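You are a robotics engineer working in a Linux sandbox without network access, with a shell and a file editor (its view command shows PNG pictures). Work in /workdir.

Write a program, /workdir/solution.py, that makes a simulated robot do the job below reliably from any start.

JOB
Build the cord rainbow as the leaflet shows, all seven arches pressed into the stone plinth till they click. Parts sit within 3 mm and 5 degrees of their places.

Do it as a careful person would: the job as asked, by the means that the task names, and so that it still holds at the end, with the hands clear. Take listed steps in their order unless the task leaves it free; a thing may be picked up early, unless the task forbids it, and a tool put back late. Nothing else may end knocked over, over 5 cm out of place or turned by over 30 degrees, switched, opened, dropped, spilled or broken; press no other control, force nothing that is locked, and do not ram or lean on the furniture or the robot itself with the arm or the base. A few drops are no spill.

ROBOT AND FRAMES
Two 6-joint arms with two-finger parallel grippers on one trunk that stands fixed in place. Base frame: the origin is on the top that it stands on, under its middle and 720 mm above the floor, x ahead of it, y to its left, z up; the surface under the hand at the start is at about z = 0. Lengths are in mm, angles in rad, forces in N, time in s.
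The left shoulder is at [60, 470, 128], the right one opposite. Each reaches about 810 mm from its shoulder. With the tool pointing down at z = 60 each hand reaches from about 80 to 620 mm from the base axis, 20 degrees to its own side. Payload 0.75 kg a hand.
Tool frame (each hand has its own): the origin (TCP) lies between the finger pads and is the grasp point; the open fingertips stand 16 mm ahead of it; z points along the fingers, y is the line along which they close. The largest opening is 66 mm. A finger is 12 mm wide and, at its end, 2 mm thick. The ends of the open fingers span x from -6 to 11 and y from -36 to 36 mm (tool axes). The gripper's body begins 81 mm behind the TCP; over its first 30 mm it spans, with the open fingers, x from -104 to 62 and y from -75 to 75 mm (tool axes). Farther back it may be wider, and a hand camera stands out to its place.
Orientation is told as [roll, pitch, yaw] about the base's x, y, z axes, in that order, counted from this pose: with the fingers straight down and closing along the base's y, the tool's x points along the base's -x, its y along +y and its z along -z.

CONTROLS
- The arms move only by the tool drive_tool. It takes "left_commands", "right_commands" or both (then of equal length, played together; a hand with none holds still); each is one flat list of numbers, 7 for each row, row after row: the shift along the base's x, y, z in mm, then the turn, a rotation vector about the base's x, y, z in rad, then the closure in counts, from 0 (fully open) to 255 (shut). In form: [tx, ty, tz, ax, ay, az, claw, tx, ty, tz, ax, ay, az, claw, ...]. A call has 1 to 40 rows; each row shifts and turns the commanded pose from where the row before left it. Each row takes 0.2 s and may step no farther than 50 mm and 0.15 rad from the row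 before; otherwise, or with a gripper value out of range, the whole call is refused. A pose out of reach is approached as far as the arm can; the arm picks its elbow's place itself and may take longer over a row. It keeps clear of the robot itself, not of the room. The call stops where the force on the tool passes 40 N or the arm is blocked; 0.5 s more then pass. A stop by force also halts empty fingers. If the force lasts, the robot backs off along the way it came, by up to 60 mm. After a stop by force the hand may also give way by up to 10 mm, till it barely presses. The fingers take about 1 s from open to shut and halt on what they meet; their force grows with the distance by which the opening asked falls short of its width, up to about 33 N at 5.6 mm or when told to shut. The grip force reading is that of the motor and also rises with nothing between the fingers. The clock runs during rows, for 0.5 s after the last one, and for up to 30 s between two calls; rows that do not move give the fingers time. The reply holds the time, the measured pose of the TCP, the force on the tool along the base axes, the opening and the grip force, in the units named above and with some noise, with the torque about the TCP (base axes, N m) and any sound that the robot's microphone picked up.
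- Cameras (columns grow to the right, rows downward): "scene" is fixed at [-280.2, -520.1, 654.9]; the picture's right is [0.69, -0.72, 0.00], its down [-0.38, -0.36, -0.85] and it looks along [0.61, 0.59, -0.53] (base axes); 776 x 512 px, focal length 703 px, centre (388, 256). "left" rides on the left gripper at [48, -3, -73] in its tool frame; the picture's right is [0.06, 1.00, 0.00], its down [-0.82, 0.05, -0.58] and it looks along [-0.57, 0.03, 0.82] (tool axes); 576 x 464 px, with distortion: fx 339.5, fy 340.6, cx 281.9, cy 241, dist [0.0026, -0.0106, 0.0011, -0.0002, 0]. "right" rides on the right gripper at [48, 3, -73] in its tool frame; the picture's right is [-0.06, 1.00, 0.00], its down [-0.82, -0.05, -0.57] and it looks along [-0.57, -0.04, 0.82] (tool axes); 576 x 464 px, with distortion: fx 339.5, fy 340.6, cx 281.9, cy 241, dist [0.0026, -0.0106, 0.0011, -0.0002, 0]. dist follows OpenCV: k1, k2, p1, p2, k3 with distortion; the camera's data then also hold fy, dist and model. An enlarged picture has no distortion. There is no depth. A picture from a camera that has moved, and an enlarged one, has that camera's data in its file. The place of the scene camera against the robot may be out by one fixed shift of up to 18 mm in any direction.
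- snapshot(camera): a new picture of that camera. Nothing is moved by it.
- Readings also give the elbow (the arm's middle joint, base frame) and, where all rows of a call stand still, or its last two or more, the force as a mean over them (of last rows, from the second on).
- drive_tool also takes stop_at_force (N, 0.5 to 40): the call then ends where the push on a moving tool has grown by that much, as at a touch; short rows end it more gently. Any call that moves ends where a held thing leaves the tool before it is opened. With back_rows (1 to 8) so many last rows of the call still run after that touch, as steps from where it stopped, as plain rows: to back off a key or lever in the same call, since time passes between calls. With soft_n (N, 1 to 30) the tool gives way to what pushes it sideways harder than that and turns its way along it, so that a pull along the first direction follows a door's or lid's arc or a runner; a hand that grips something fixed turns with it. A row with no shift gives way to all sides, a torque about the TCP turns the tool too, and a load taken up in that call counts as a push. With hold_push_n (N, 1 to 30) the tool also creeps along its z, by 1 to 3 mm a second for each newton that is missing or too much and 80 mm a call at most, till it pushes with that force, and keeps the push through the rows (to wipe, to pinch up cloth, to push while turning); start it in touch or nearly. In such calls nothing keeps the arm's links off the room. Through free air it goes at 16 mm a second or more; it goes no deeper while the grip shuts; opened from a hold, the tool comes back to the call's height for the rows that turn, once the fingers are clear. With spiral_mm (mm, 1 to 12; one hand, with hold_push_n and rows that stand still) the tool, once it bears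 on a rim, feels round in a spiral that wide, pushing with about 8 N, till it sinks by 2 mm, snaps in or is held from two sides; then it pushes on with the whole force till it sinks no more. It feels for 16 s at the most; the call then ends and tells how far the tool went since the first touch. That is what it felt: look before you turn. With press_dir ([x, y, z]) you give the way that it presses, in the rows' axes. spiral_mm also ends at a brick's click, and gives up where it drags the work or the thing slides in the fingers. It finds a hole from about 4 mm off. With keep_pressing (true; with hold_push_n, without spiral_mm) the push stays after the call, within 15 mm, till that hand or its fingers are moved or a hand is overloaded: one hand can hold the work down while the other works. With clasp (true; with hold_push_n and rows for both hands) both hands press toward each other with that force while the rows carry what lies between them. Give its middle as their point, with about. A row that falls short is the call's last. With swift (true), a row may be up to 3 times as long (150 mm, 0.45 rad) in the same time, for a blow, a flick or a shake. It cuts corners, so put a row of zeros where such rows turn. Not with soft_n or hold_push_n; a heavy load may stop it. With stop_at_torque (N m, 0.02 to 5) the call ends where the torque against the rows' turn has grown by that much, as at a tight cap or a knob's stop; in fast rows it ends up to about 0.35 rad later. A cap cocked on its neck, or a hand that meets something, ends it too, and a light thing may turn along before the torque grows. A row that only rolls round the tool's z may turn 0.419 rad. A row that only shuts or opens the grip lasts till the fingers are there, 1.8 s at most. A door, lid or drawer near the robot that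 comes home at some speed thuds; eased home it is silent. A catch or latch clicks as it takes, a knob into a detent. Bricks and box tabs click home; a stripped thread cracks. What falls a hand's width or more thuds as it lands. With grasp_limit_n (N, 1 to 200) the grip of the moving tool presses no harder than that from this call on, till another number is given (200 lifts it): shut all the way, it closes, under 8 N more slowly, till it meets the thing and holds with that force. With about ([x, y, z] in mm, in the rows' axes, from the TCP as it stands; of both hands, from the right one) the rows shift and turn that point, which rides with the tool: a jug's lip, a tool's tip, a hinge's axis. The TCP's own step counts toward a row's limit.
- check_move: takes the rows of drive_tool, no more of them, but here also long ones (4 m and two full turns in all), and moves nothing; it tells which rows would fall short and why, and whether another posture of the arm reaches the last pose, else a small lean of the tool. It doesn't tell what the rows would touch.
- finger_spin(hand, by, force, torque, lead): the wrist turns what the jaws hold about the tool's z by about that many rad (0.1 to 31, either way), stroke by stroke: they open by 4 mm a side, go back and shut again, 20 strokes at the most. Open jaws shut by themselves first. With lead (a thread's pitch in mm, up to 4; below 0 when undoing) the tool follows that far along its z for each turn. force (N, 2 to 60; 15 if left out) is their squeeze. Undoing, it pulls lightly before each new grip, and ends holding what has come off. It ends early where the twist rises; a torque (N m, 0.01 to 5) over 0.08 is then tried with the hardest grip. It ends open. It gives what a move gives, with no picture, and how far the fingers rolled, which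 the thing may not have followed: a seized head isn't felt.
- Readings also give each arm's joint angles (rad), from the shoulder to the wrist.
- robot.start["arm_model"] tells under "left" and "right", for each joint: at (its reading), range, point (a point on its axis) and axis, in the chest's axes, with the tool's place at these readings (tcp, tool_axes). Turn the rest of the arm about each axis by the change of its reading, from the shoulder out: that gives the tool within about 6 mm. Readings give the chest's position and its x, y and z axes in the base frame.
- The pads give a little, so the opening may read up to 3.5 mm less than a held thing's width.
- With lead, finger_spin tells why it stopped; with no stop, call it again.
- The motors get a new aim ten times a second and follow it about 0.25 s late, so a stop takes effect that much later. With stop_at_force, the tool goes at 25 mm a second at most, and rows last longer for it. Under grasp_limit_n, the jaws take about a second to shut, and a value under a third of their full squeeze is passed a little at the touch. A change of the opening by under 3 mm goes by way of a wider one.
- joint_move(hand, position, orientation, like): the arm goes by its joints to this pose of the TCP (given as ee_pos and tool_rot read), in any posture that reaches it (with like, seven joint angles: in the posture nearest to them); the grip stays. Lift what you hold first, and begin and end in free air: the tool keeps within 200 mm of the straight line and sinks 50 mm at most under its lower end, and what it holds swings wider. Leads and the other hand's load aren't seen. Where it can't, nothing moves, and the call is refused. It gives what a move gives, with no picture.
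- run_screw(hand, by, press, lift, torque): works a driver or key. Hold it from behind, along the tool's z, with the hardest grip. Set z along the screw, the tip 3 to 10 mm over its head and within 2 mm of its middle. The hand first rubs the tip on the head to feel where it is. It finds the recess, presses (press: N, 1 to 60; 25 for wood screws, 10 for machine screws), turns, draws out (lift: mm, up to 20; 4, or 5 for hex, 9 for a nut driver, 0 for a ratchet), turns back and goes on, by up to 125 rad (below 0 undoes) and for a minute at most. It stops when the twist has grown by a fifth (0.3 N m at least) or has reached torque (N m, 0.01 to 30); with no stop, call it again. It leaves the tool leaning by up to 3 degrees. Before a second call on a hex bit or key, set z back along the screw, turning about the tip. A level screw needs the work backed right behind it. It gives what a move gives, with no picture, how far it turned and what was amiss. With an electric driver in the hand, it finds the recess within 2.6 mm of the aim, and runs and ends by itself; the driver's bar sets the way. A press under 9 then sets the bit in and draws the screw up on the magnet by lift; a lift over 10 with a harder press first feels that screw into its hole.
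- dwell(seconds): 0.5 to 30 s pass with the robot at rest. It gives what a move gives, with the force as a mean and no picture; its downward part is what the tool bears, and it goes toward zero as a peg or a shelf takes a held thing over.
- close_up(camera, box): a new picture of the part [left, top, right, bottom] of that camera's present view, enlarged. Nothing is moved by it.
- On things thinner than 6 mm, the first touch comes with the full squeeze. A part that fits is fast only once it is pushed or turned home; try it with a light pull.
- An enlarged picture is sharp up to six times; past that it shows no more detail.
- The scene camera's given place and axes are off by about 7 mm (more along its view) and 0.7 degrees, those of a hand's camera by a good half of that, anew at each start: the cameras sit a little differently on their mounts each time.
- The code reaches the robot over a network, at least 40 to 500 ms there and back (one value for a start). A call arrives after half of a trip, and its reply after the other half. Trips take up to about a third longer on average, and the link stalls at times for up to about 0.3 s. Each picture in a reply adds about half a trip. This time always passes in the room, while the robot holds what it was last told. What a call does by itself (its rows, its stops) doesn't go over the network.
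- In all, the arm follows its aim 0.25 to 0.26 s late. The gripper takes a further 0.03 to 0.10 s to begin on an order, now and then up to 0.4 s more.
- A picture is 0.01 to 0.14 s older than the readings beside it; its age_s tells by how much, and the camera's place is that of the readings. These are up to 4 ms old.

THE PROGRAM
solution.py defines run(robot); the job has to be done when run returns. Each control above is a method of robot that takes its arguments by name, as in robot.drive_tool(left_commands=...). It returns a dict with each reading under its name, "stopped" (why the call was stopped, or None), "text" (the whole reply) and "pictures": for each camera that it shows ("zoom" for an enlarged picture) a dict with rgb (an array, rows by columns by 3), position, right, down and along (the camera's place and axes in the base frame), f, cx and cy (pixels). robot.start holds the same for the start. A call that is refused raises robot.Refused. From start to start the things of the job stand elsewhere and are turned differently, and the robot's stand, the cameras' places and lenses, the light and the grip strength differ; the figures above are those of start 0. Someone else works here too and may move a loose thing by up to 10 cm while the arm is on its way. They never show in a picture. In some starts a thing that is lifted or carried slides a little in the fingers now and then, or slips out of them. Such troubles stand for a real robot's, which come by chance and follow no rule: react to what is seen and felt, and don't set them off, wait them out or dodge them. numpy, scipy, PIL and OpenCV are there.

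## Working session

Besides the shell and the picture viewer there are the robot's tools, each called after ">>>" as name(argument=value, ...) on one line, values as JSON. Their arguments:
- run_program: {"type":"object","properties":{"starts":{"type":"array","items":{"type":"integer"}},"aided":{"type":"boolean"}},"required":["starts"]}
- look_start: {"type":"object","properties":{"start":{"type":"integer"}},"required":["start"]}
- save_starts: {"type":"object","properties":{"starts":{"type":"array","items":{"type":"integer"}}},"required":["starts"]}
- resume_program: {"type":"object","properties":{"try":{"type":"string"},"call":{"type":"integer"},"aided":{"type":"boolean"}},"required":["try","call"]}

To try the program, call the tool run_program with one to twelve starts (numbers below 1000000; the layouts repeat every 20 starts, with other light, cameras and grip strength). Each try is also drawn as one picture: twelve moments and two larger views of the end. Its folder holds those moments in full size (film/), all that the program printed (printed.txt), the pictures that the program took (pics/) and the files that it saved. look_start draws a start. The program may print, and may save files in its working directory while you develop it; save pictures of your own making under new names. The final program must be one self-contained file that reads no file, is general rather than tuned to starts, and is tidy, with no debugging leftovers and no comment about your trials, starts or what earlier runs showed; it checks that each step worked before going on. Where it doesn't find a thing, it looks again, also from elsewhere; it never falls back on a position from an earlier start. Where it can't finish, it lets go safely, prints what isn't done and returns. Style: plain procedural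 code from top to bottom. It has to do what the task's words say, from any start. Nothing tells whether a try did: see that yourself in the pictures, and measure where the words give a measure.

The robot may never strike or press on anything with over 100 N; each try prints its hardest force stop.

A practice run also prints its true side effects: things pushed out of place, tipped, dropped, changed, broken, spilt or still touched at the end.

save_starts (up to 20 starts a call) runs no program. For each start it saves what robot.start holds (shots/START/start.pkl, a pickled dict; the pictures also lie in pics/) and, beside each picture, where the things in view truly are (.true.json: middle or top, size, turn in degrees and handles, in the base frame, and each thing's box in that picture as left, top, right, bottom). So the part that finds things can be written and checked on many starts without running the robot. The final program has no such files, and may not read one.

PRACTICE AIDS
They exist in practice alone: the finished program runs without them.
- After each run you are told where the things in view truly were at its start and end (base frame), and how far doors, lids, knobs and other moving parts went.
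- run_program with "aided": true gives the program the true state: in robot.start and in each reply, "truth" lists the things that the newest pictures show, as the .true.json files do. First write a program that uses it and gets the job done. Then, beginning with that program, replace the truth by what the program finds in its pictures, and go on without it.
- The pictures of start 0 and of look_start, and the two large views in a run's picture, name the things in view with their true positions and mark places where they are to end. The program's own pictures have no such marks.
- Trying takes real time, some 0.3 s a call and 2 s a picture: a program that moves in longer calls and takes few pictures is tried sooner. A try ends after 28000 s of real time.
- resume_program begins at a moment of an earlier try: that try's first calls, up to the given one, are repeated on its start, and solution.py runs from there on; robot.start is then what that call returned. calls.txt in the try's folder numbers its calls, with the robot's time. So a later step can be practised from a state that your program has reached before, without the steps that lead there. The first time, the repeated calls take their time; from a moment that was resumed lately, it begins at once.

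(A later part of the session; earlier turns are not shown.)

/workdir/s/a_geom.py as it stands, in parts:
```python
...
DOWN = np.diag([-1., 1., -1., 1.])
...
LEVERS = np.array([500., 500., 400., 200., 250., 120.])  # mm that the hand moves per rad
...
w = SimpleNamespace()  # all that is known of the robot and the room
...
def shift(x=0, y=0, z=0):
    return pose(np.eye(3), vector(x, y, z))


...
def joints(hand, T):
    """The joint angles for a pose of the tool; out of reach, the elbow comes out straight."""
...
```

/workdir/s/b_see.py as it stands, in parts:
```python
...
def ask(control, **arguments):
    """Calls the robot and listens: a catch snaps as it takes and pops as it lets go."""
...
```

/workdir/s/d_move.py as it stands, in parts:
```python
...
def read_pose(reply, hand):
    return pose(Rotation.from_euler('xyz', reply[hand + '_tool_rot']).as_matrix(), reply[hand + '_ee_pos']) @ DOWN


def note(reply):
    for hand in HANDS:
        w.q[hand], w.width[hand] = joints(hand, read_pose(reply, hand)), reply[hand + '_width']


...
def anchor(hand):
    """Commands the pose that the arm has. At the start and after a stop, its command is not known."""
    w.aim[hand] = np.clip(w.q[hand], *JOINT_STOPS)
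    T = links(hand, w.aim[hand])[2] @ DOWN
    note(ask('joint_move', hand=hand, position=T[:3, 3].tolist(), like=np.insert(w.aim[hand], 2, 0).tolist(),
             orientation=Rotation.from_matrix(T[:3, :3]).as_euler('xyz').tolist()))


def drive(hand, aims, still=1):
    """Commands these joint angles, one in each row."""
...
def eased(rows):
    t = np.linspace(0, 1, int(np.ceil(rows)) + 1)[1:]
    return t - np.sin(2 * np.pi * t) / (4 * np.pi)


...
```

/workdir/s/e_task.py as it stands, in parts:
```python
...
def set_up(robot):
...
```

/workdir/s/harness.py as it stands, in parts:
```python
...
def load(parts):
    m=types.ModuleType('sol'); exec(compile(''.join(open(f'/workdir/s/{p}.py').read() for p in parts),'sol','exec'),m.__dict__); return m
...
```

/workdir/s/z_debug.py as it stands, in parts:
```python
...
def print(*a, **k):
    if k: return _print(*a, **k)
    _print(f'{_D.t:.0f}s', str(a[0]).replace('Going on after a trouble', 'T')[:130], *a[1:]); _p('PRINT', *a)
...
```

```bash
cd /workdir/runs; d=$(ls -d 020_*); sed 's/lag \[.*\] moved/moved/' $d/log.txt | head -102 | awk '/joint/{printf "\n%s %s %s %s:", $1,$2,$3,$4} {sub(/.*moved/,""); gsub(/ +/," "); gsub(/-?0\.[01]? /,". "); printf "%s", $0}'; echo; grep ramp $d/log.txt | cut -c1-130
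```

```text
 [ 0.3 . 0.5 -0.4 . . ] [ . 0.3 0.5 -0.2 0.2 . ] [ . . 1.2 -0.2 . 0.1] [ . 1.4 0.2 -0.2 0.4 0.1]
joint 3 step 30: [-0.4 -0.4 28.1 . -1.4 -0.2] [-0.5 -1. 29.9 . -2. -0.1] [-0.3 . 29.4 . -1.4 . ] [-0.3 -0.3 30.2 . -1.9 . ]
joint 3 step 2: [ . 0.3 2.3 . -0.3 . ] [ . . 2.9 . -0.5 . ] [. . 3.4 . -0.7 . ] [-0.2 0.8 2.8 0.2 -0.4 . ]
joint 3 step 2: [ 0.4 . 0.3 -0.4 . 0.1] [ 0.2 0.4 0.3 -0.2 0.2 . ] [ 0.2 0.4 0.7 -0.2 . . ] [ 0.2 . 1.3 -0.2 -0.2 0.1]
joint 3 step -40: [ -0.2 0.4 -34.6 -0.2 0.9 . ] [ -0.2 0.8 -35.4 -0.2 1.1 . ] [ -0.2 0.9 -35.8 -0.2 1.4 . ] [ -0.3 0.4 -35.5 -0.2 0.8 -0.1]
joint 3 step -2: [ . . -4. 0.3 1. -0.1] [ . 0.6 -5.1 0.3 1.3 -0.1] [. 0.9 -5.8 0.3 1.6 -0.1] [. 0.6 -5.4 0.3 1.5 -0.1]
joint 3 step -1: [ . -0.6 0.6 -0.2 -0.5 . ] [-0.3 -0.7 0.6 0.2 -0.7 . ] [-0.3 -0.6 0.4 0.2 -0.6 . ] [-0.4 -0.4 . 0.2 -0.4 -0.1]
joint 2 step 30: [ 0.2 27.1 -0.6 . -1. . ] [ . 28.6 -1.2 . -0.9 . ] [ 0.2 28.7 -1.3 . -0.9 . ] [ 0.2 28.9 -1.4 . -0.9 . ]
joint 2 step 2: [ 0.3 1. -0.8 -0.3 0.5 0.1] [ 0.3 0.9 -0.6 -0.3 0.4 0.1] [ 0.3 0.8 -0.3 -0.3 0.2 0.1] [ 0.4 0.9 -0.2 -0.3 . 0.1]
joint 2 step 2: [-0.3 0.6 1.1 0.2 -0.6 . ] [-0.3 0.8 1.2 0.2 -0.7 -0.1] [-0.2 0.8 1.5 0.2 -0.9 . ] [-0.4 1.8 0.2 0.3 . -0.2]
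joint 2 step -40: [ . -18.2 -2.4 -0.5 2.7 0.3] [ . -18.9 -2.3 -0.5 2.3 0.3] [ 0.2 -19.2 -2.8 -0.6 2.6 0.1] [ 0.2 -19.1 -3.4 -0.6 2.9 0.1]
joint 2 step -2: [ 0.4 -1. -0.9 -0.4 0.2 -0.1] [ 0.6 -1.8 -0.7 -0.5 . . ] [ 0.3 -3.3 -0.8 0.5 . . ] [ 0.2 -3.5 -1.1 0.7 . . ]
joint 2 step -1: [. -0.7 0.6 -0.2 -0.5 . ] [. -0.8 0.5 -0.2 -0.3 . ] [-0.3 -1.5 1.1 0.2 -0.6 . ] [-0.3 -1.6 0.9 0.2 -0.4 . ]
joint 1 step 30: [3. -1.2 0.6 -0.7 -0.4 . ] [3. -1. -0.3 -0.7 . . ] [3. -1. -0.4 -0.7 . . ] [29.9 -1.9 0.3 -0.4 -0.4 . ]
joint 1 step 2: [ 0.7 0.7 -1.2 0.4 0.2 -0.3] [ 1. -0.3 . 0.2 -0.5 -0.2] [ 1. -0.7 0.4 . -0.8 -0.5] [ 1.1 -0.8 0.5 . -0.8 -0.4]
joint 1 step 2: [ 1. 0.8 -1.4 . 0.7 . ] [ 1. 0.9 -1.8 . 0.9 . ] [ 1.3 . -1.1 . 0.4 0.1] [ 1.4 . -1. . 0.4 0.1]
joint 1 step -40: [-38.4 -0.5 2.5 0.2 -0.8 -0.2] [-38.5 -0.9 2.9 0.2 -0.9 -0.2] [-38.4 -1.1 3.1 0.2 -1. -0.2] [-38.5 -1.2 3.2 0.2 -1. -0.2]
joint 1 step -2: [-2.2 -0.5 0.7 . -0.2 0.2] [-2.2 -0.5 0.5 . . 0.2] [-2.3 -0.4 . . 0.2 0.2] [-1.9 -0.9 . -0.2 . 0.2]
joint 1 step -1: [-1. . -0.4 . 0.2 -0.2] [-1.1 . -0.7 . 0.4 -0.3] [-1.2 -0.2 -0.7 . 0.5 -0.3] [-1.3 -0.8 . . 0.4 -0.3]
joint 5 step 30: [ . -0.5 0.2 -0.4 26.7 . ] [ . -0.9 0.6 -0.4 26.7 . ] [-0.2 -0.4 . . 27.2 0.2] [-0.3 -1. 0.6 . 27.2 0.2]
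joint 5 step 2: [-0.5 0.6 -1. 0.3 4. . ] [-0.6 0.4 -0.8 0.3 4. . ] [-0.7 0.4 -1.1 0.3 4.2 . ] [-0.5 -0.6 . . 3.6 . ]
joint 5 step 2: [-0.3 0.3 -0.6 -0.5 1.9 -0.1] [-0.2 -0.6 . -0.7 1.4 -0.1] [-0.2 -0.7 . -0.7 1.6 -0.1] [. -0.8 . -0.7 1.7 -0.1]
joint 5 step -40: [ 0.2 . 0.5 0.4 -37.4 . ] [ . -0.6 0.9 0.5 -37.9 -0.1] [ . -0.5 0.4 0.7 -37.8 -0.1] [ . -0.5 0.4 0.5 -38.2 -0.1]
joint 5 step -2: [ 0.7 -0.2 0.5 -0.3 -2.2 0.1] [ 0.8 -0.3 0.5 -0.3 -2.2 0.2] [ 0.8 -0.2 0.2 -0.3 -2.1 0.2] [ 0.8 -0.2 . -0.3 -2. 0.2]
joint 5 step -1: [. -1. 1. 0.2 -0.8 . ] [-0.2 -0.8 0.6 0.2 -0.6 . ] [. -1.2 0.7 . -1. 0.1] [ . -1. 0.2 . -0.7 0.2] [. 0.4 -0.9 . 0.4 . ] [-0.5 0.2 0.4 0.3 -0.8 -0.1]
ramp3 0 lag [  0.1 -13.4   0.6   0.2  -2.1   0. ] moved [-0.   0.4 -0.9  0.   0.4 -0. ]
ramp3 1 lag [  0.6 -13.7   1.2  -0.1  -1.3   0.1] moved [-0.5  0.2  0.4  0.3 -0.8 -0.1]
ramp3 2 lag [  0.  -13.1  -1.9   0.2   0.5   0. ] moved [ 0.6 -0.6  4.  -0.3 -1.8  0.1]
ramp3 3 lag [  0.2 -13.1  -0.9  -0.4   0.3   0.2] moved [-0.2  0.   0.1  0.6  0.2 -0.2]
ramp3 4 lag [  0.2 -12.9  -0.2  -0.3   0.4   0.2] moved [ 0.  -0.2  0.3 -0.  -0.1  0. ]
ramp3 5 lag [  0.1 -12.6  -2.9  -0.2   1.7   0.2] moved [ 0.1 -0.3  3.7 -0.1 -1.3  0. ]
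ramp3 6 lag [  0.2 -12.1  -6.9  -0.4   3.    0.2] moved [-0.1 -0.5  5.   0.1 -1.3 -0. ]
ramp3 7 lag [ -0.4 -11.4  -6.7   0.4   3.3   0.2] moved [ 0.6 -0.6  0.8 -0.7 -0.3  0.1]
ramp3 8 lag [ -0.8 -12.5  -4.    0.3   2.    0.1] moved [ 0.4  1.  -1.7  0.1  1.3  0.1]
ramp3 9 lag [ -0.9 -12.3  -3.3   0.3   2.    0.1] moved [ 0.  -0.2  0.3 -0.  -0.1  0. ]
ramp3 10 lag [ -0.6 -11.9  -3.8   0.1   2.4   0.1] moved [-0.3 -0.4  1.6  0.2 -0.3 -0. ]
ramp3 11 lag [ -0.2 -11.9  -2.9  -0.4   2.2   0.1] moved [-0.4  0.1  0.   0.5  0.2 -0. ]
ramp3 12 lag [ -0.4 -11.4  -4.6  -0.2   2.4   0.1] moved [ 0.2 -0.5  2.7 -0.2 -0.2  0. ]
ramp3 13 lag [ -0.2 -11.3  -5.4   0.3   1.9   0.2] moved [-0.2 -0.1 -0.2 -0.6  0.5 -0.1]
ramp3 14 lag [  0.  -11.7  -4.6   0.3   0.2   0.3] moved [-0.2  0.3 -1.8  0.1  1.7 -0. ]
ramp3 15 lag [ -0.  -11.6  -5.3  -0.1   0.1   0.2] moved [ 0.  -0.1 -0.3  0.4  0.   0.1]
ramp3 16 lag [  0.8 -11.   -6.4  -0.5   0.1   0.1] moved [-0.8 -0.5  0.1  0.4 -0.   0.1]
ramp3 17 lag [  0.8 -11.5  -6.3  -0.   -0.3   0.2] moved [-0.   0.4 -1.1 -0.5  0.4 -0.1]
ramp3 18 lag [  0.9 -11.2  -6.1  -0.6   0.2   0.3] moved [-0.2 -0.3 -1.2  0.6 -0.5 -0.1]
ramp3 19 lag [  0.7 -11.   -3.8  -0.2  -0.2   0.1] moved [ 0.2 -0.2 -3.3 -0.4  0.5  0.1]
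ramp3 20 lag [  0.3 -10.8  -4.8   0.7   0.2   0.1] moved [ 0.4 -0.2  0.  -0.9 -0.5 -0. ]
ramp3 21 lag [  0.5 -11.2  -5.   -0.2  -0.1   0.1] moved [-0.2  0.4 -0.8  0.9  0.3  0.1]
ramp3 22 lag [  0.7 -10.9  -4.3  -0.2  -0.2   0.2] moved [-0.2 -0.3 -1.8  0.   0.1 -0.2]
ramp3 23 lag [  0.5 -11.6  -3.5   0.2  -0.9   0.2] moved [ 0.2  0.7 -1.8 -0.5  0.7 -0. ]
ramp3 24 lag [  0.4 -11.4  -3.2   0.2  -0.7   0.1] moved [ 0.1 -0.3 -1.3  0.  -0.2  0.2]
ramp3 25 lag [  0.2 -10.7  -3.3  -0.5  -0.4   0.3] moved [ 0.2 -0.6 -0.9  0.7 -0.3 -0.2]
ramp2 0 lag [ 0.3 -9.3 -2.4 -0.5  0.4  0.2] moved [-0.1  0.5 -0.9  0.  -0.8  0.1]
ramp2 1 lag [ 0.5 -7.6 -2.  -0.9  0.5  0.2] moved [-0.2  0.3 -0.4  0.4 -0.1  0. ]
ramp2 2 lag [ 0.2 -5.6 -1.9 -0.5  0.3  0.1] moved [ 0.3  0.1 -0.1 -0.4  0.2  0. ]
ramp2 3 lag [ 0.1 -3.7 -2.  -0.5  0.4  0.1] moved [ 0.1  0.   0.1 -0.  -0.1  0. ]
ramp2 4 lag [ 0.2 -3.2 -2.8 -0.6  0.3  0.2] moved [-0.1  1.5  0.8  0.1  0.1 -0. ]
ramp2 5 lag [ 0.2 -1.2 -2.8 -0.6  0.3  0.2] moved [0. 0. 0. 0. 0. 0.]
ramp2 6 lag [ 0.1 -1.7 -2.2 -0.5  0.1  0.2] moved [ 0.1  2.5 -0.6 -0.   0.2  0. ]
ramp2 7 lag [ 0.4  0.  -2.3 -0.5  0.2  0.1] moved [-0.3  0.3  0.1 -0.  -0.2  0. ]
ramp2 8 lag [ 1.  -2.6 -2.6 -0.8  0.4  0.2] moved [-0.6  4.6  0.4  0.2 -0.1 -0.1]
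ramp2 9 lag [ 0.8 -1.8 -2.  -0.7  0.1  0.2] moved [ 0.1  1.3 -0.6 -0.   0.3  0. ]
ramp2 10 lag [ 1.1 -2.7 -4.7 -0.8  0.5  0.3] moved [-0.2  2.9  2.7  0.1 -0.5 -0.1]
ramp2 11 lag [ 1.  -2.7 -3.9 -0.8  0.4  0.1] moved [ 0.1  2.  -0.8 -0.   0.1  0.1]
ramp2 12 lag [ 1.1 -0.8 -3.9 -0.8  0.5  0.2] moved [-0.1  0.1  0.1  0.  -0.1 -0. ]
ramp2 13 lag [ 1.3 -3.8 -3.4 -0.7  0.3  0.2] moved [-0.2  1.1 -0.5 -0.1  0.1 -0.1]
ramp2 14 lag [ 1.3 -5.8 -2.8 -0.7 -0.6  0.3] moved [ 0.  -0.  -0.6 -0.   0.9 -0.1]
ramp2 15 lag [ 1.4 -7.9 -2.7 -0.3 -0.   0.2] moved [-0.1  0.1 -0.2 -0.4 -0.5  0.2]
ramp2 16 lag [ 1.4 -9.9 -2.7 -0.3 -0.   0.4] moved [-0.   0.  -0.   0.   0.  -0.2]
ramp2 17 lag [  1.  -11.7  -1.7  -0.7  -0.7   0.3] moved [ 0.4 -0.2 -1.   0.5  0.7  0.1]
ramp2 18 lag [  1.  -14.1  -1.3  -0.3  -0.8   0.3] moved [ 0.1  0.3 -0.4 -0.5  0.1 -0. ]
ramp2 19 lag [  1.  -14.8  -2.6  -0.5   0.    0.2] moved [-0.1 -1.2  1.3  0.2 -0.9  0.1]
ramp2 20 lag [  0.5 -16.7  -2.3  -0.1  -0.4   0.1] moved [ 0.5 -0.1 -0.3 -0.4  0.4  0.1]
ramp2 21 lag [  0.6 -19.   -1.6  -0.1  -0.7   0.1] moved [-0.   0.3 -0.7  0.   0.3 -0. ]
ramp2 22 lag [  0.5 -21.   -1.3  -0.1  -0.9   0.1] moved [ 0.  -0.1 -0.3 -0.   0.2  0. ]
ramp2 23 lag [  0.4 -20.4  -1.2   0.1  -0.5   0.1] moved [ 0.1 -2.6 -0.1 -0.2 -0.4  0. ]
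ramp2 24 lag [  0.3 -22.3  -0.9   0.1  -0.7   0.1] moved [ 0.  -0.  -0.3 -0.   0.2  0. ]
ramp2 25 lag [ -0.  -22.5  -0.3   0.3  -1.    0.1] moved [ 0.4 -1.8 -0.6 -0.2  0.3 -0. ]
```

```bash
cd /workdir/s; cat > x_creep.py <<'EOF'

def run(robot):
    import pickle
    set_up(robot); h = 'left'; anchor(h); log = []
    raw = globals()['ask']
    def spy(c, **k):
        r = raw(c, **k); log.append((tag[0], r['time'], r['left_ee_pos'], r['left_tool_rot'], r['left_joint angles'], r['left_ft_force'], w.aim[h].copy(), joints(h, read_pose(r, h)))); return r
    tag = ['go']; globals()['ask'] = spy
    q = joints(h, shift(250, 60, 260) @ DOWN); q0 = w.q[h]
    drive(h, [q0 + t * (q - q0) for t in eased(16)])
    tag[0] = 'dwell'
    for _ in range(50): note(ask('dwell', seconds=.5))
    tag[0] = 'rows'
    for _ in range(40): drive(h, [], 1)
    for j in (2, 1):
        tag[0] = f'ramp{j + 1}'; e = np.eye(6)[j] / LEVERS
        for i in range(100): drive(h, [w.aim[h] + e * (.7 if i < 50 else -.7) * (1.5 if j == 1 else 1)], 0)
    pickle.dump(log, open('rest.pkl', 'wb'))
EOF
cat a_geom.py b_see.py c_plan.py d_move.py e_task.py x_creep.py > ../solution.py
cat > restplot.py <<'EOF'
import pickle,glob,numpy as np,cv2
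L=pickle.load(open(sorted(glob.glob('../runs/*/rest.pkl'))[-1],'rb')); LEV=np.array([500,500,400,200,250,120.])
pos=np.array([l[2] for l in L]); raw=np.array([l[4] for l in L])[:,[0,1,3,4,5,6]]; q=np.array([l[7] for l in L]); aim=np.array([l[6] for l in L]); F=np.array([l[5] for l in L])
print('raw-q sd (mm)',((raw-q)*LEV).std(0).round(2),'mean',((raw-q)*LEV).mean(0).round(2)); print('rest pos sd',pos[1:91].std(0).round(2),'step sd',np.diff(pos[1:91],axis=0).std(0).round(2))
im=np.full((900,1200,3),255,np.uint8)
def plot(y,row,c,s=4):
    cv2.polylines(im,[np.int32(np.c_[np.arange(len(y))*4+10,row*180+150-y*s])],False,c,1)
for r,j in enumerate((1,2,4)):
    plot((aim[:,j]-aim[0,j])*LEV[j],r,(0,0,0),2.6); plot((q[:,j]-q[0,j])*LEV[j],r,(0,0,255),2.6); plot((raw[:,j]-q[0,j])*LEV[j],r,(255,0,0),2.6)
for i,c in enumerate(((0,0,255),(0,160,0),(255,0,0))): plot(np.clip((pos[:,i]-pos[0,i]),-5,5)+4,3,c,14); plot(F[:,i]+20,4,c,3)
cv2.imwrite('/tmp/o.png',im)
EOF
```

```text
(no output)
```

>>> run_program(starts=[46], aided=true)

```text
start 46: the program ran to its end; ended at 265 s after 292 calls; force stops 0; side effects: none; picture: runs/021_start46/film.png
truly, at the start (base frame, mm): stone plinth middle [190.0, 89.0, 17.0], turned 167.0 degrees; purple cord arch middle [325.0, 334.0, 43.0], turned 30.0 degrees; blue cord arch middle [359.0, -186.0, 50.0], turned 4.0 degrees; teal cord arch middle [347.0, 296.0, 57.0], turned 30.0 degrees; green cord arch middle [356.0, -142.0, 64.0], turned 4.0 degrees; yellow cord arch middle [282.0, 411.0, 71.0], turned 30.0 degrees; orange cord arch middle [353.0, -98.0, 78.0], turned 4.0 degrees; red cord arch middle [303.0, 373.0, 85.0], turned 30.0 degrees; arch rack middle [356.0, -142.0, 11.0], turned -86.0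 degrees; rainbow leaflet middle [584.0, 100.0, 133.0], turned -90.0 degrees; small fringe tier middle [360.0, -400.0, 18.0], turned -159.0 degrees; arch rack middle [314.0, 354.0, 11.0], turned -60.0 degrees; spacer bead middle [210.0, -430.0, 8.0], turned 90.0 degrees; spacer bead middle [270.0, -465.0, 8.0], turned 90.0 degrees; tree leaflet middle [579.0, -440.0, 133.0], turned -90.0 degrees
truly, at the end (base frame, mm): stone plinth middle [190.0, 89.0, 17.0], turned 167.0 degrees; purple cord arch middle [325.0, 334.0, 43.0], turned 30.0 degrees; blue cord arch middle [359.0, -186.0, 50.0], turned 4.0 degrees; teal cord arch middle [347.0, 296.0, 57.0], turned 30.0 degrees; green cord arch middle [356.0, -142.0, 64.0], turned 4.0 degrees; yellow cord arch middle [282.0, 411.0, 71.0], turned 30.0 degrees; orange cord arch middle [353.0, -98.0, 78.0], turned 4.0 degrees; red cord arch middle [303.0, 373.0, 85.0], turned 30.0 degrees; arch rack middle [356.0, -142.0, 11.0], turned -86.0 degrees; small fringe tier middle [360.0, -400.0, 18.0], turned -159.0 degrees; rainbow leaflet middle [584.0, 100.0, 133.0], turned -90.0 degrees; arch rack middle [314.0, 354.0, 11.0], turned -60.0 degrees; spacer bead middle [210.0, -430.0, 8.0], turned 90.0 degrees; spacer bead middle [270.0, -465.0, 8.0], turned 90.0 degrees; tree leaflet middle [579.0, -440.0, 133.0], turned -90.0 degrees
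```

```bash
cd /workdir/s; python3 restplot.py
```

```text
raw-q sd (mm) [1.08 0.5  0.55 0.51 0.31 0.13] mean [ 1.13737e+03 -3.00000e-01  9.10000e-01 -5.10000e-01 -3.40000e-01
  2.72380e+02]
rest pos sd [0.08 0.2  1.36] step sd [0.04 0.08 0.15]
```

View /tmp/o.png

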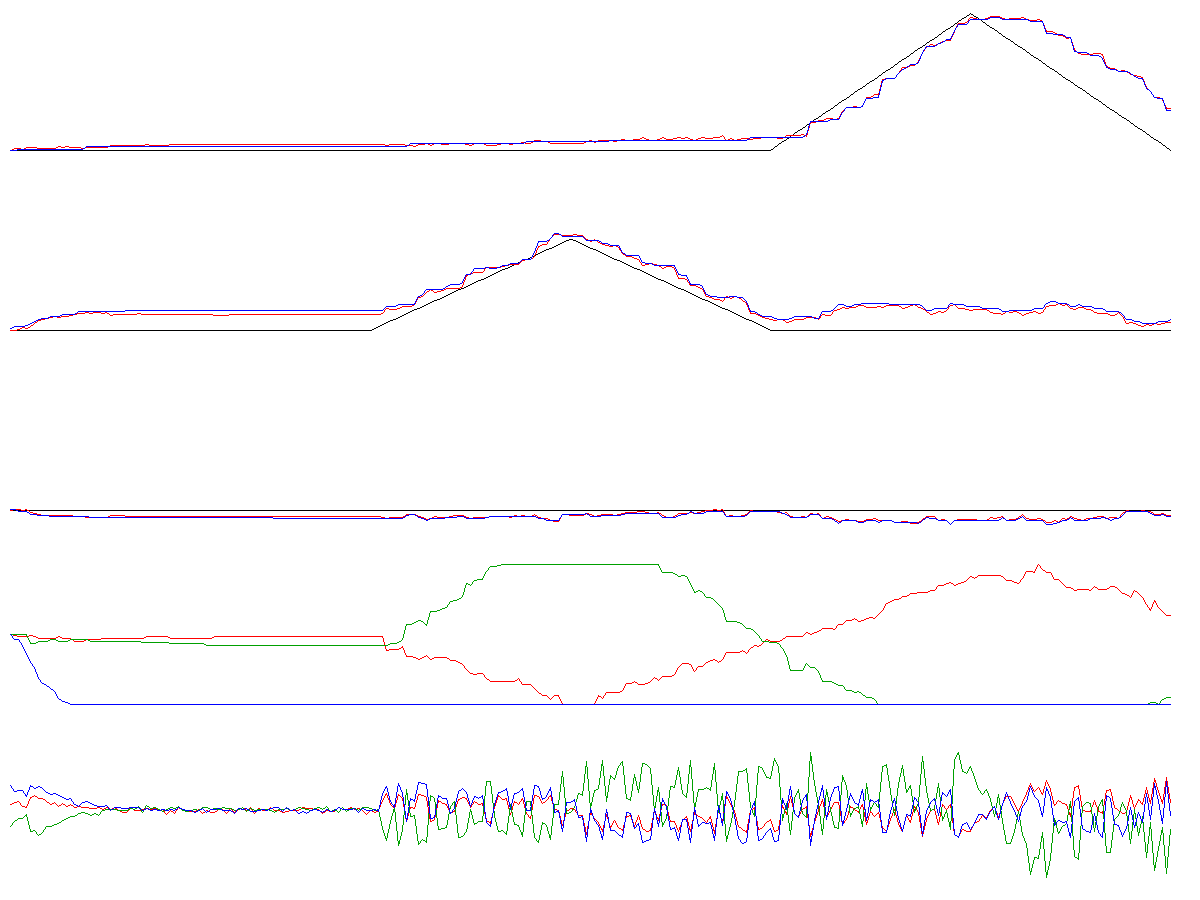

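```bash
cd /workdir/runs; sed -n '/> insert left 3/,/#185 straight/p' 017_start56/log.txt | cut -c9-200; echo ...; sed -n '/#198 track/,/let_go/p' 017_start56/log.txt | cut -c9-200; python3 - <<'EOF'
import pickle,numpy as np
np.set_printoptions(precision=3,suppress=True,linewidth=200)
for r in pickle.load(open('017_start56/lag.pkl','rb')):
    if r[-1] in (177,183,186,190,196,197): print(r[-1],r[0],'q',r[5],'lag',(r[4]-r[5])*1000)
EOF
ls 017_start56/*.png
```

```text
173 > insert left 3
174 go r [135.7 -58.8 240.5] err [-1.1 -0.7 -9.1] 1.1deg w 66.0
175 track r  ok plinth:116/119/132 2:41/41/41 sur0
176 go l [343.9 219.2 209.5] err [ 2.5 -0.1  5.4] 0.6deg w 10.6
176 > check_held left 3
177 track r  ok plinth:120/120/132 2:41/41/41 arch:59/59/59 legs 6/6,6/6 sur3 dtips [ 0.6 -0.6  0.3  0.6  0.8 -0.5] held [2.  0.3 9. ] [-0.1  0.4  0.6]
177 < check_held True
178 go r [416.9 -85.2 295.2] err [ 0.5 -1.3 -9.2] 1.0deg w 66.0
178 > check_held left 3
179 track r  ok plinth:113/113/128 2:35/35/35 arch:58/58/58 legs 6/6,6/6 sur3 dtips [-0.1  2.   0.1 -0.1  0.4 -0.2] held [1.8 0.4 9. ] [ 0.4  0.6 -0.1]
179 < check_held True
180 track l  ok near arch:14/14/14 sur0 dtips [-0.1  0.  -0.  -0.1  0.1 -0. ] held [1.9 0.7 9.1] [ 0.4  0.6 -0.1]
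181 straight l 3.8 err [2.6 0.3 4.8] 1.0deg pins [ 3.9  1.8 62.6  3.8  1.4 64.7] F [11.9, -8.8, 4.7] w 10.6
182 straight l 5.4 err [-1.8  0.2  0.1] 0.5deg pins [-2.9 -0.2 59.4 -2.9 -0.2 58.5] F [-1.8, 2.0, 1.8] w 10.6
183 straight l 51.0 err [2.  0.4 0.4] 0.4deg pins [1.1 1.4 8.7 1.1 1.9 8.2] F [1.1, -0.8, 6.0] w 10.6
183 > check_held left 3
184 track r  ok plinth:112/113/124 2:27/27/27 arch:53/53/53 legs 1/1,6/6 sur1 dtips [-0.3 -0.   0.2 -0.3  0.   0.1] held [2.1 0.5 8.8] [ 0.5  0.6 -0. ]
184 < check_held True
184 > lower_pins left 3
185 straight l 3.5 err [-0.5 -0.3  0. ] 0.3deg pins [-0.7 -0.1  5.7 -0.7 -0.7  5.5] F [10.7, -7.7, 1.6] w 10.6
...
198 track r  BAD ['plinth', 2, 'arch'] plinth:117/117/124 2:24/24/24 arch:59/59/59 legs 6/6,6/6 sur66 dtips [0. 0. 0. 0. 0. 0.] held [2.1 0.5 8.8] [ 0.5  0.6 -0. ]
198 track r  ok plinth:118/118/125 2:28/28/29 sur1
198 track r  ok arch:58/58/58 legs 6/6,6/6 sur49 dtips [-0.6 -1.9 -0.8 -0.6 -2.5 -1.9] held [ 2.   0.1 10.3] [-0.5  1.1 -0.3]
198 < check_held False
199 go r [183.3  63.8 291.1] err [  0.3   2.  -11.8] 1.4deg w 66.0
199 > check_held left 3
200 track r  ok plinth:117/117/125 2:39/39/39 arch:60/60/60 legs 6/6,6/6 sur7 dtips [-0.  -0.6 -0.8 -0.  -0.6 -0.7] held [ 2.3 -0.  11. ] [-0.7  1.  -0.3]
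200 < check_held True
201 go r [367.8 -69.5 236.2] err [  0.8   0.2 -10.1] 1.0deg w 66.0
201 > check_held left 3
202 track r  ok plinth:98/99/103 2:29/29/29 arch:61/61/61 legs 6/6,6/6 sur4 dtips [-0.1 -0.1  0.1 -0.1 -0.5 -0.6] held [ 1.9  0.3 11.3] [-1.   1.3 -0.5]
202 < check_held True
203 track l  ok near arch:14/14/14 sur3 dtips [-0.2  0.2 -0.1 -0.2  0.3 -0.1] held [ 2.1  0.9 11.4] [-1.1  1.3 -0.4]
204 straight l 1.2 err [-1.7 -1.2 -4.6] 0.9deg pins [-2.9 -1.4 22.  -3.  -2.2 20.1] F [-9.4, 8.9, -6.1] w 10.6
205 straight l 5.1 err [ 1.  -2.  -0.3] 0.4deg pins [ 2.  -1.9 25.3  2.  -1.3 25.6] F [2.3, -2.2, -5.2] w 10.6
206 straight l 2.2 err [-1.3  1.3 -2.6] 0.6deg pins [-3.   1.1 23.6 -3.   0.6 22.5] F [10.2, -10.2, 1.1] w 10.6
207 straight l 15.2 err [-1.4  0.7 -3. ] 0.5deg pins [-2.6  0.5  5.5 -2.6  0.1  4.5] F [2.4, 0.1, 6.0] w 10.6
207 > check_held left 3
208 track r  ok plinth:97/99/102 2:23/23/23 arch:56/56/56 legs 2/2,6/6 sur2 dtips [-0.1 -0.3 -0.1 -0.1 -0.3 -0.6] held [ 1.9  0.9 11.7] [-1.2  1.5 -0.4]
208 < check_held True
208 > lower_pins left 3
209 straight l 3.0 err [-0.6 -0.6 -0.2] 0.3deg pins [-0.7 -0.8  2.  -0.7 -0.3  1.6] F [10.4, -8.6, 3.1] w 10.6
210 straight l 0.8 err [-0.2 -0.8 -0.2] 0.3deg pins [ 0.2 -1.   1.6  0.2 -1.4  1.6] F [10.0, -8.9, 1.3] w 10.6
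211 straight l 0.8 err [ 0.8  0.5 -0.2] 0.3deg pins [0.5 0.8 1.4 0.5 1.3 1.4] F [9.0, -5.2, -1.0] w 10.6
212 straight l 1.0 err [-0.5 -0.2 -0.2] 0.4deg pins [ 0.3 -0.7  0.8  0.3 -0.6  1.6] F [12.1, -9.0, 1.9] w 10.6
213 straight l 4.2 err [ 0.1 -1.2  1. ] 0.2deg pins [ 1.1 -1.2 -2.3  1.1 -1.1 -1.8] F [0.3, 0.0, 12.1] w 10.6
214 straight l 4.2 err [ 0.  -0.9 -1.5] 0.2deg pins [ 0.5 -1.1 -7.6  0.5 -1.  -7.4] F [2.0, -1.6, 6.1] w 10.6
214 < lower_pins True
214 > press left
215 TEXT heard: snap
215 straight l 10.5 err [-0.  -0.4  3.1] 0.2deg pins [  0.4  -0.7 -15.1   0.4  -0.5 -14.8] F [-0.1, -0.7, 19.3] w 10.6
215 > let_go left
183 left q [-0.695  0.003  1.805 -0.057  1.199 -0.237] lag [-0.329 -7.595  9.485 -3.26  -7.469  8.175]
186 left q [-0.698 -0.     1.825 -0.062  1.171 -0.228] lag [ 2.88  -3.644  9.305 -3.028 -4.688 -6.64 ]
190 left q [-0.694 -0.002  1.829 -0.062  1.171 -0.23 ] lag [-1.656  5.152 13.137  2.326  6.028  4.99 ]
196 left q [-0.696 -0.008  1.843 -0.074  1.144 -0.228] lag [ 0.301 30.507 19.191 13.38  -3.639 -3.583]
197 left q [-0.695 -0.021  1.787 -0.063  1.227 -0.241] lag [ -1.171 -33.615 -16.53   -6.227   5.663   1.308]
017_start56/bad_198_2.png
017_start56/bad_27_1.png
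017_start56/film.png
```

```bash
cd /workdir/s; ls -la; cat build.sh; cat ed.py; wc -l *.py
```

```text
total 324
drwxr-xr-x 4 agent agent  4096 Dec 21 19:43 .
drwxr-xr-x 9 agent agent  4096 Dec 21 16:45 ..
-rw-r--r-- 1 agent agent 12910 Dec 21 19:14 a_geom.py
-rw-r--r-- 1 agent agent 19862 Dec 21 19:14 b_see.py
-rwxr-xr-x 1 agent agent   295 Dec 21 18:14 build.sh
-rw-r--r-- 1 agent agent 12100 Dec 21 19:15 c_plan.py
-rw-r--r-- 1 agent agent 35724 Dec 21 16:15 cal0.pkl
-rw-r--r-- 1 agent agent 70339 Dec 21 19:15 clean.py
-rw-r--r-- 1 agent agent  5051 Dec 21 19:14 d_move.py
-rw-r--r-- 1 agent agent  3538 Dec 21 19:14 e1.py
-rw-r--r-- 1 agent agent  5150 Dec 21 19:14 e2.py
-rw-r--r-- 1 agent agent  3044 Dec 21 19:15 e3.py
-rw-r--r-- 1 agent agent 20416 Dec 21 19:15 e_task.py
-rw-r--r-- 1 agent agent   135 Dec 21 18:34 ed.py
-rw-r--r-- 1 agent agent  2011 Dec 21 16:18 harness.py
-rw-r--r-- 1 agent agent   978 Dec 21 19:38 kfit.py
-rw-r--r-- 1 agent agent  2059 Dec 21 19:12 lagfit.py
-rw-r--r-- 1 agent agent  1379 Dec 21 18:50 lagplot.py
-rw-r--r-- 1 agent agent   856 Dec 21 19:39 lpstat.py
drwxr-xr-x 2 agent agent  4096 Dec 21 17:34 old
-rw-r--r-- 1 agent agent   544 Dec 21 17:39 p0.txt
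-rw-r--r-- 1 agent agent   628 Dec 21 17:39 p1.txt
-rw-r--r-- 1 agent agent   998 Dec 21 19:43 restplot.py
-rw-r--r-- 1 agent agent  1367 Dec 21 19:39 small.py
-rw-r--r-- 1 agent agent  1951 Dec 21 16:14 t1.py
-rw-r--r-- 1 agent agent  1272 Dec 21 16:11 t2.py
-rw-r--r-- 1 agent agent  2403 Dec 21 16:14 t3.py
-rw-r--r-- 1 agent agent   546 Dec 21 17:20 t35.py
-rw-r--r-- 1 agent agent  1238 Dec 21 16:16 t4.py
-rw-r--r-- 1 agent agent   699 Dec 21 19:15 t43.py
-rw-r--r-- 1 agent agent  1087 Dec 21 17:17 tcol.py
-rw-r--r-- 1 agent agent  2002 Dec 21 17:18 tcol2.py
-rw-r--r-- 1 agent agent   850 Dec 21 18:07 tly.py
-rw-r--r-- 1 agent agent   905 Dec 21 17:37 tp3.py
-rw-r--r-- 1 agent agent  2726 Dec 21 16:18 tplan.py
-rw-r--r-- 1 agent agent  2805 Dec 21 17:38 tplan2.py
drwxr-xr-x 2 agent agent  4096 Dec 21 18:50 v3
-rw-r--r-- 1 agent agent   850 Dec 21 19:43 x_creep.py
-rw-r--r-- 1 agent agent  9785 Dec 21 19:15 z_debug.py
#!/bin/bash
cd /workdir/s; cat a_geom.py b_see.py c_plan.py d_move.py e_task.py > clean.py
if [ "$1" = clean ]; then grep -v "# DEBUG" clean.py > ../solution.py; else (cat clean.py; sed "s/@MODE@/$1/" z_debug.py) > ../solution.py; fi
python3 -m py_compile ../solution.py && wc -l ../solution.py
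def sub(f, old, new, n=1):
    s=open(f).read(); assert s.count(old)==n, (f, old, s.count(old)); open(f,'w').write(s.replace(old,new))
   310 a_geom.py
   382 b_see.py
   221 c_plan.py
  1578 clean.py
   125 d_move.py
    69 e1.py
   114 e2.py
    55 e3.py
   540 e_task.py
     2 ed.py
    32 harness.py
    16 kfit.py
    33 lagfit.py
    27 lagplot.py
    15 lpstat.py
    11 restplot.py
    24 small.py
    37 t1.py
    22 t2.py
    41 t3.py
    10 t35.py
    16 t4.py
     8 t43.py
    15 tcol.py
    33 tcol2.py
    16 tly.py
    16 tp3.py
    47 tplan.py
    45 tplan2.py
    18 x_creep.py
   164 z_debug.py
  4042 total
```

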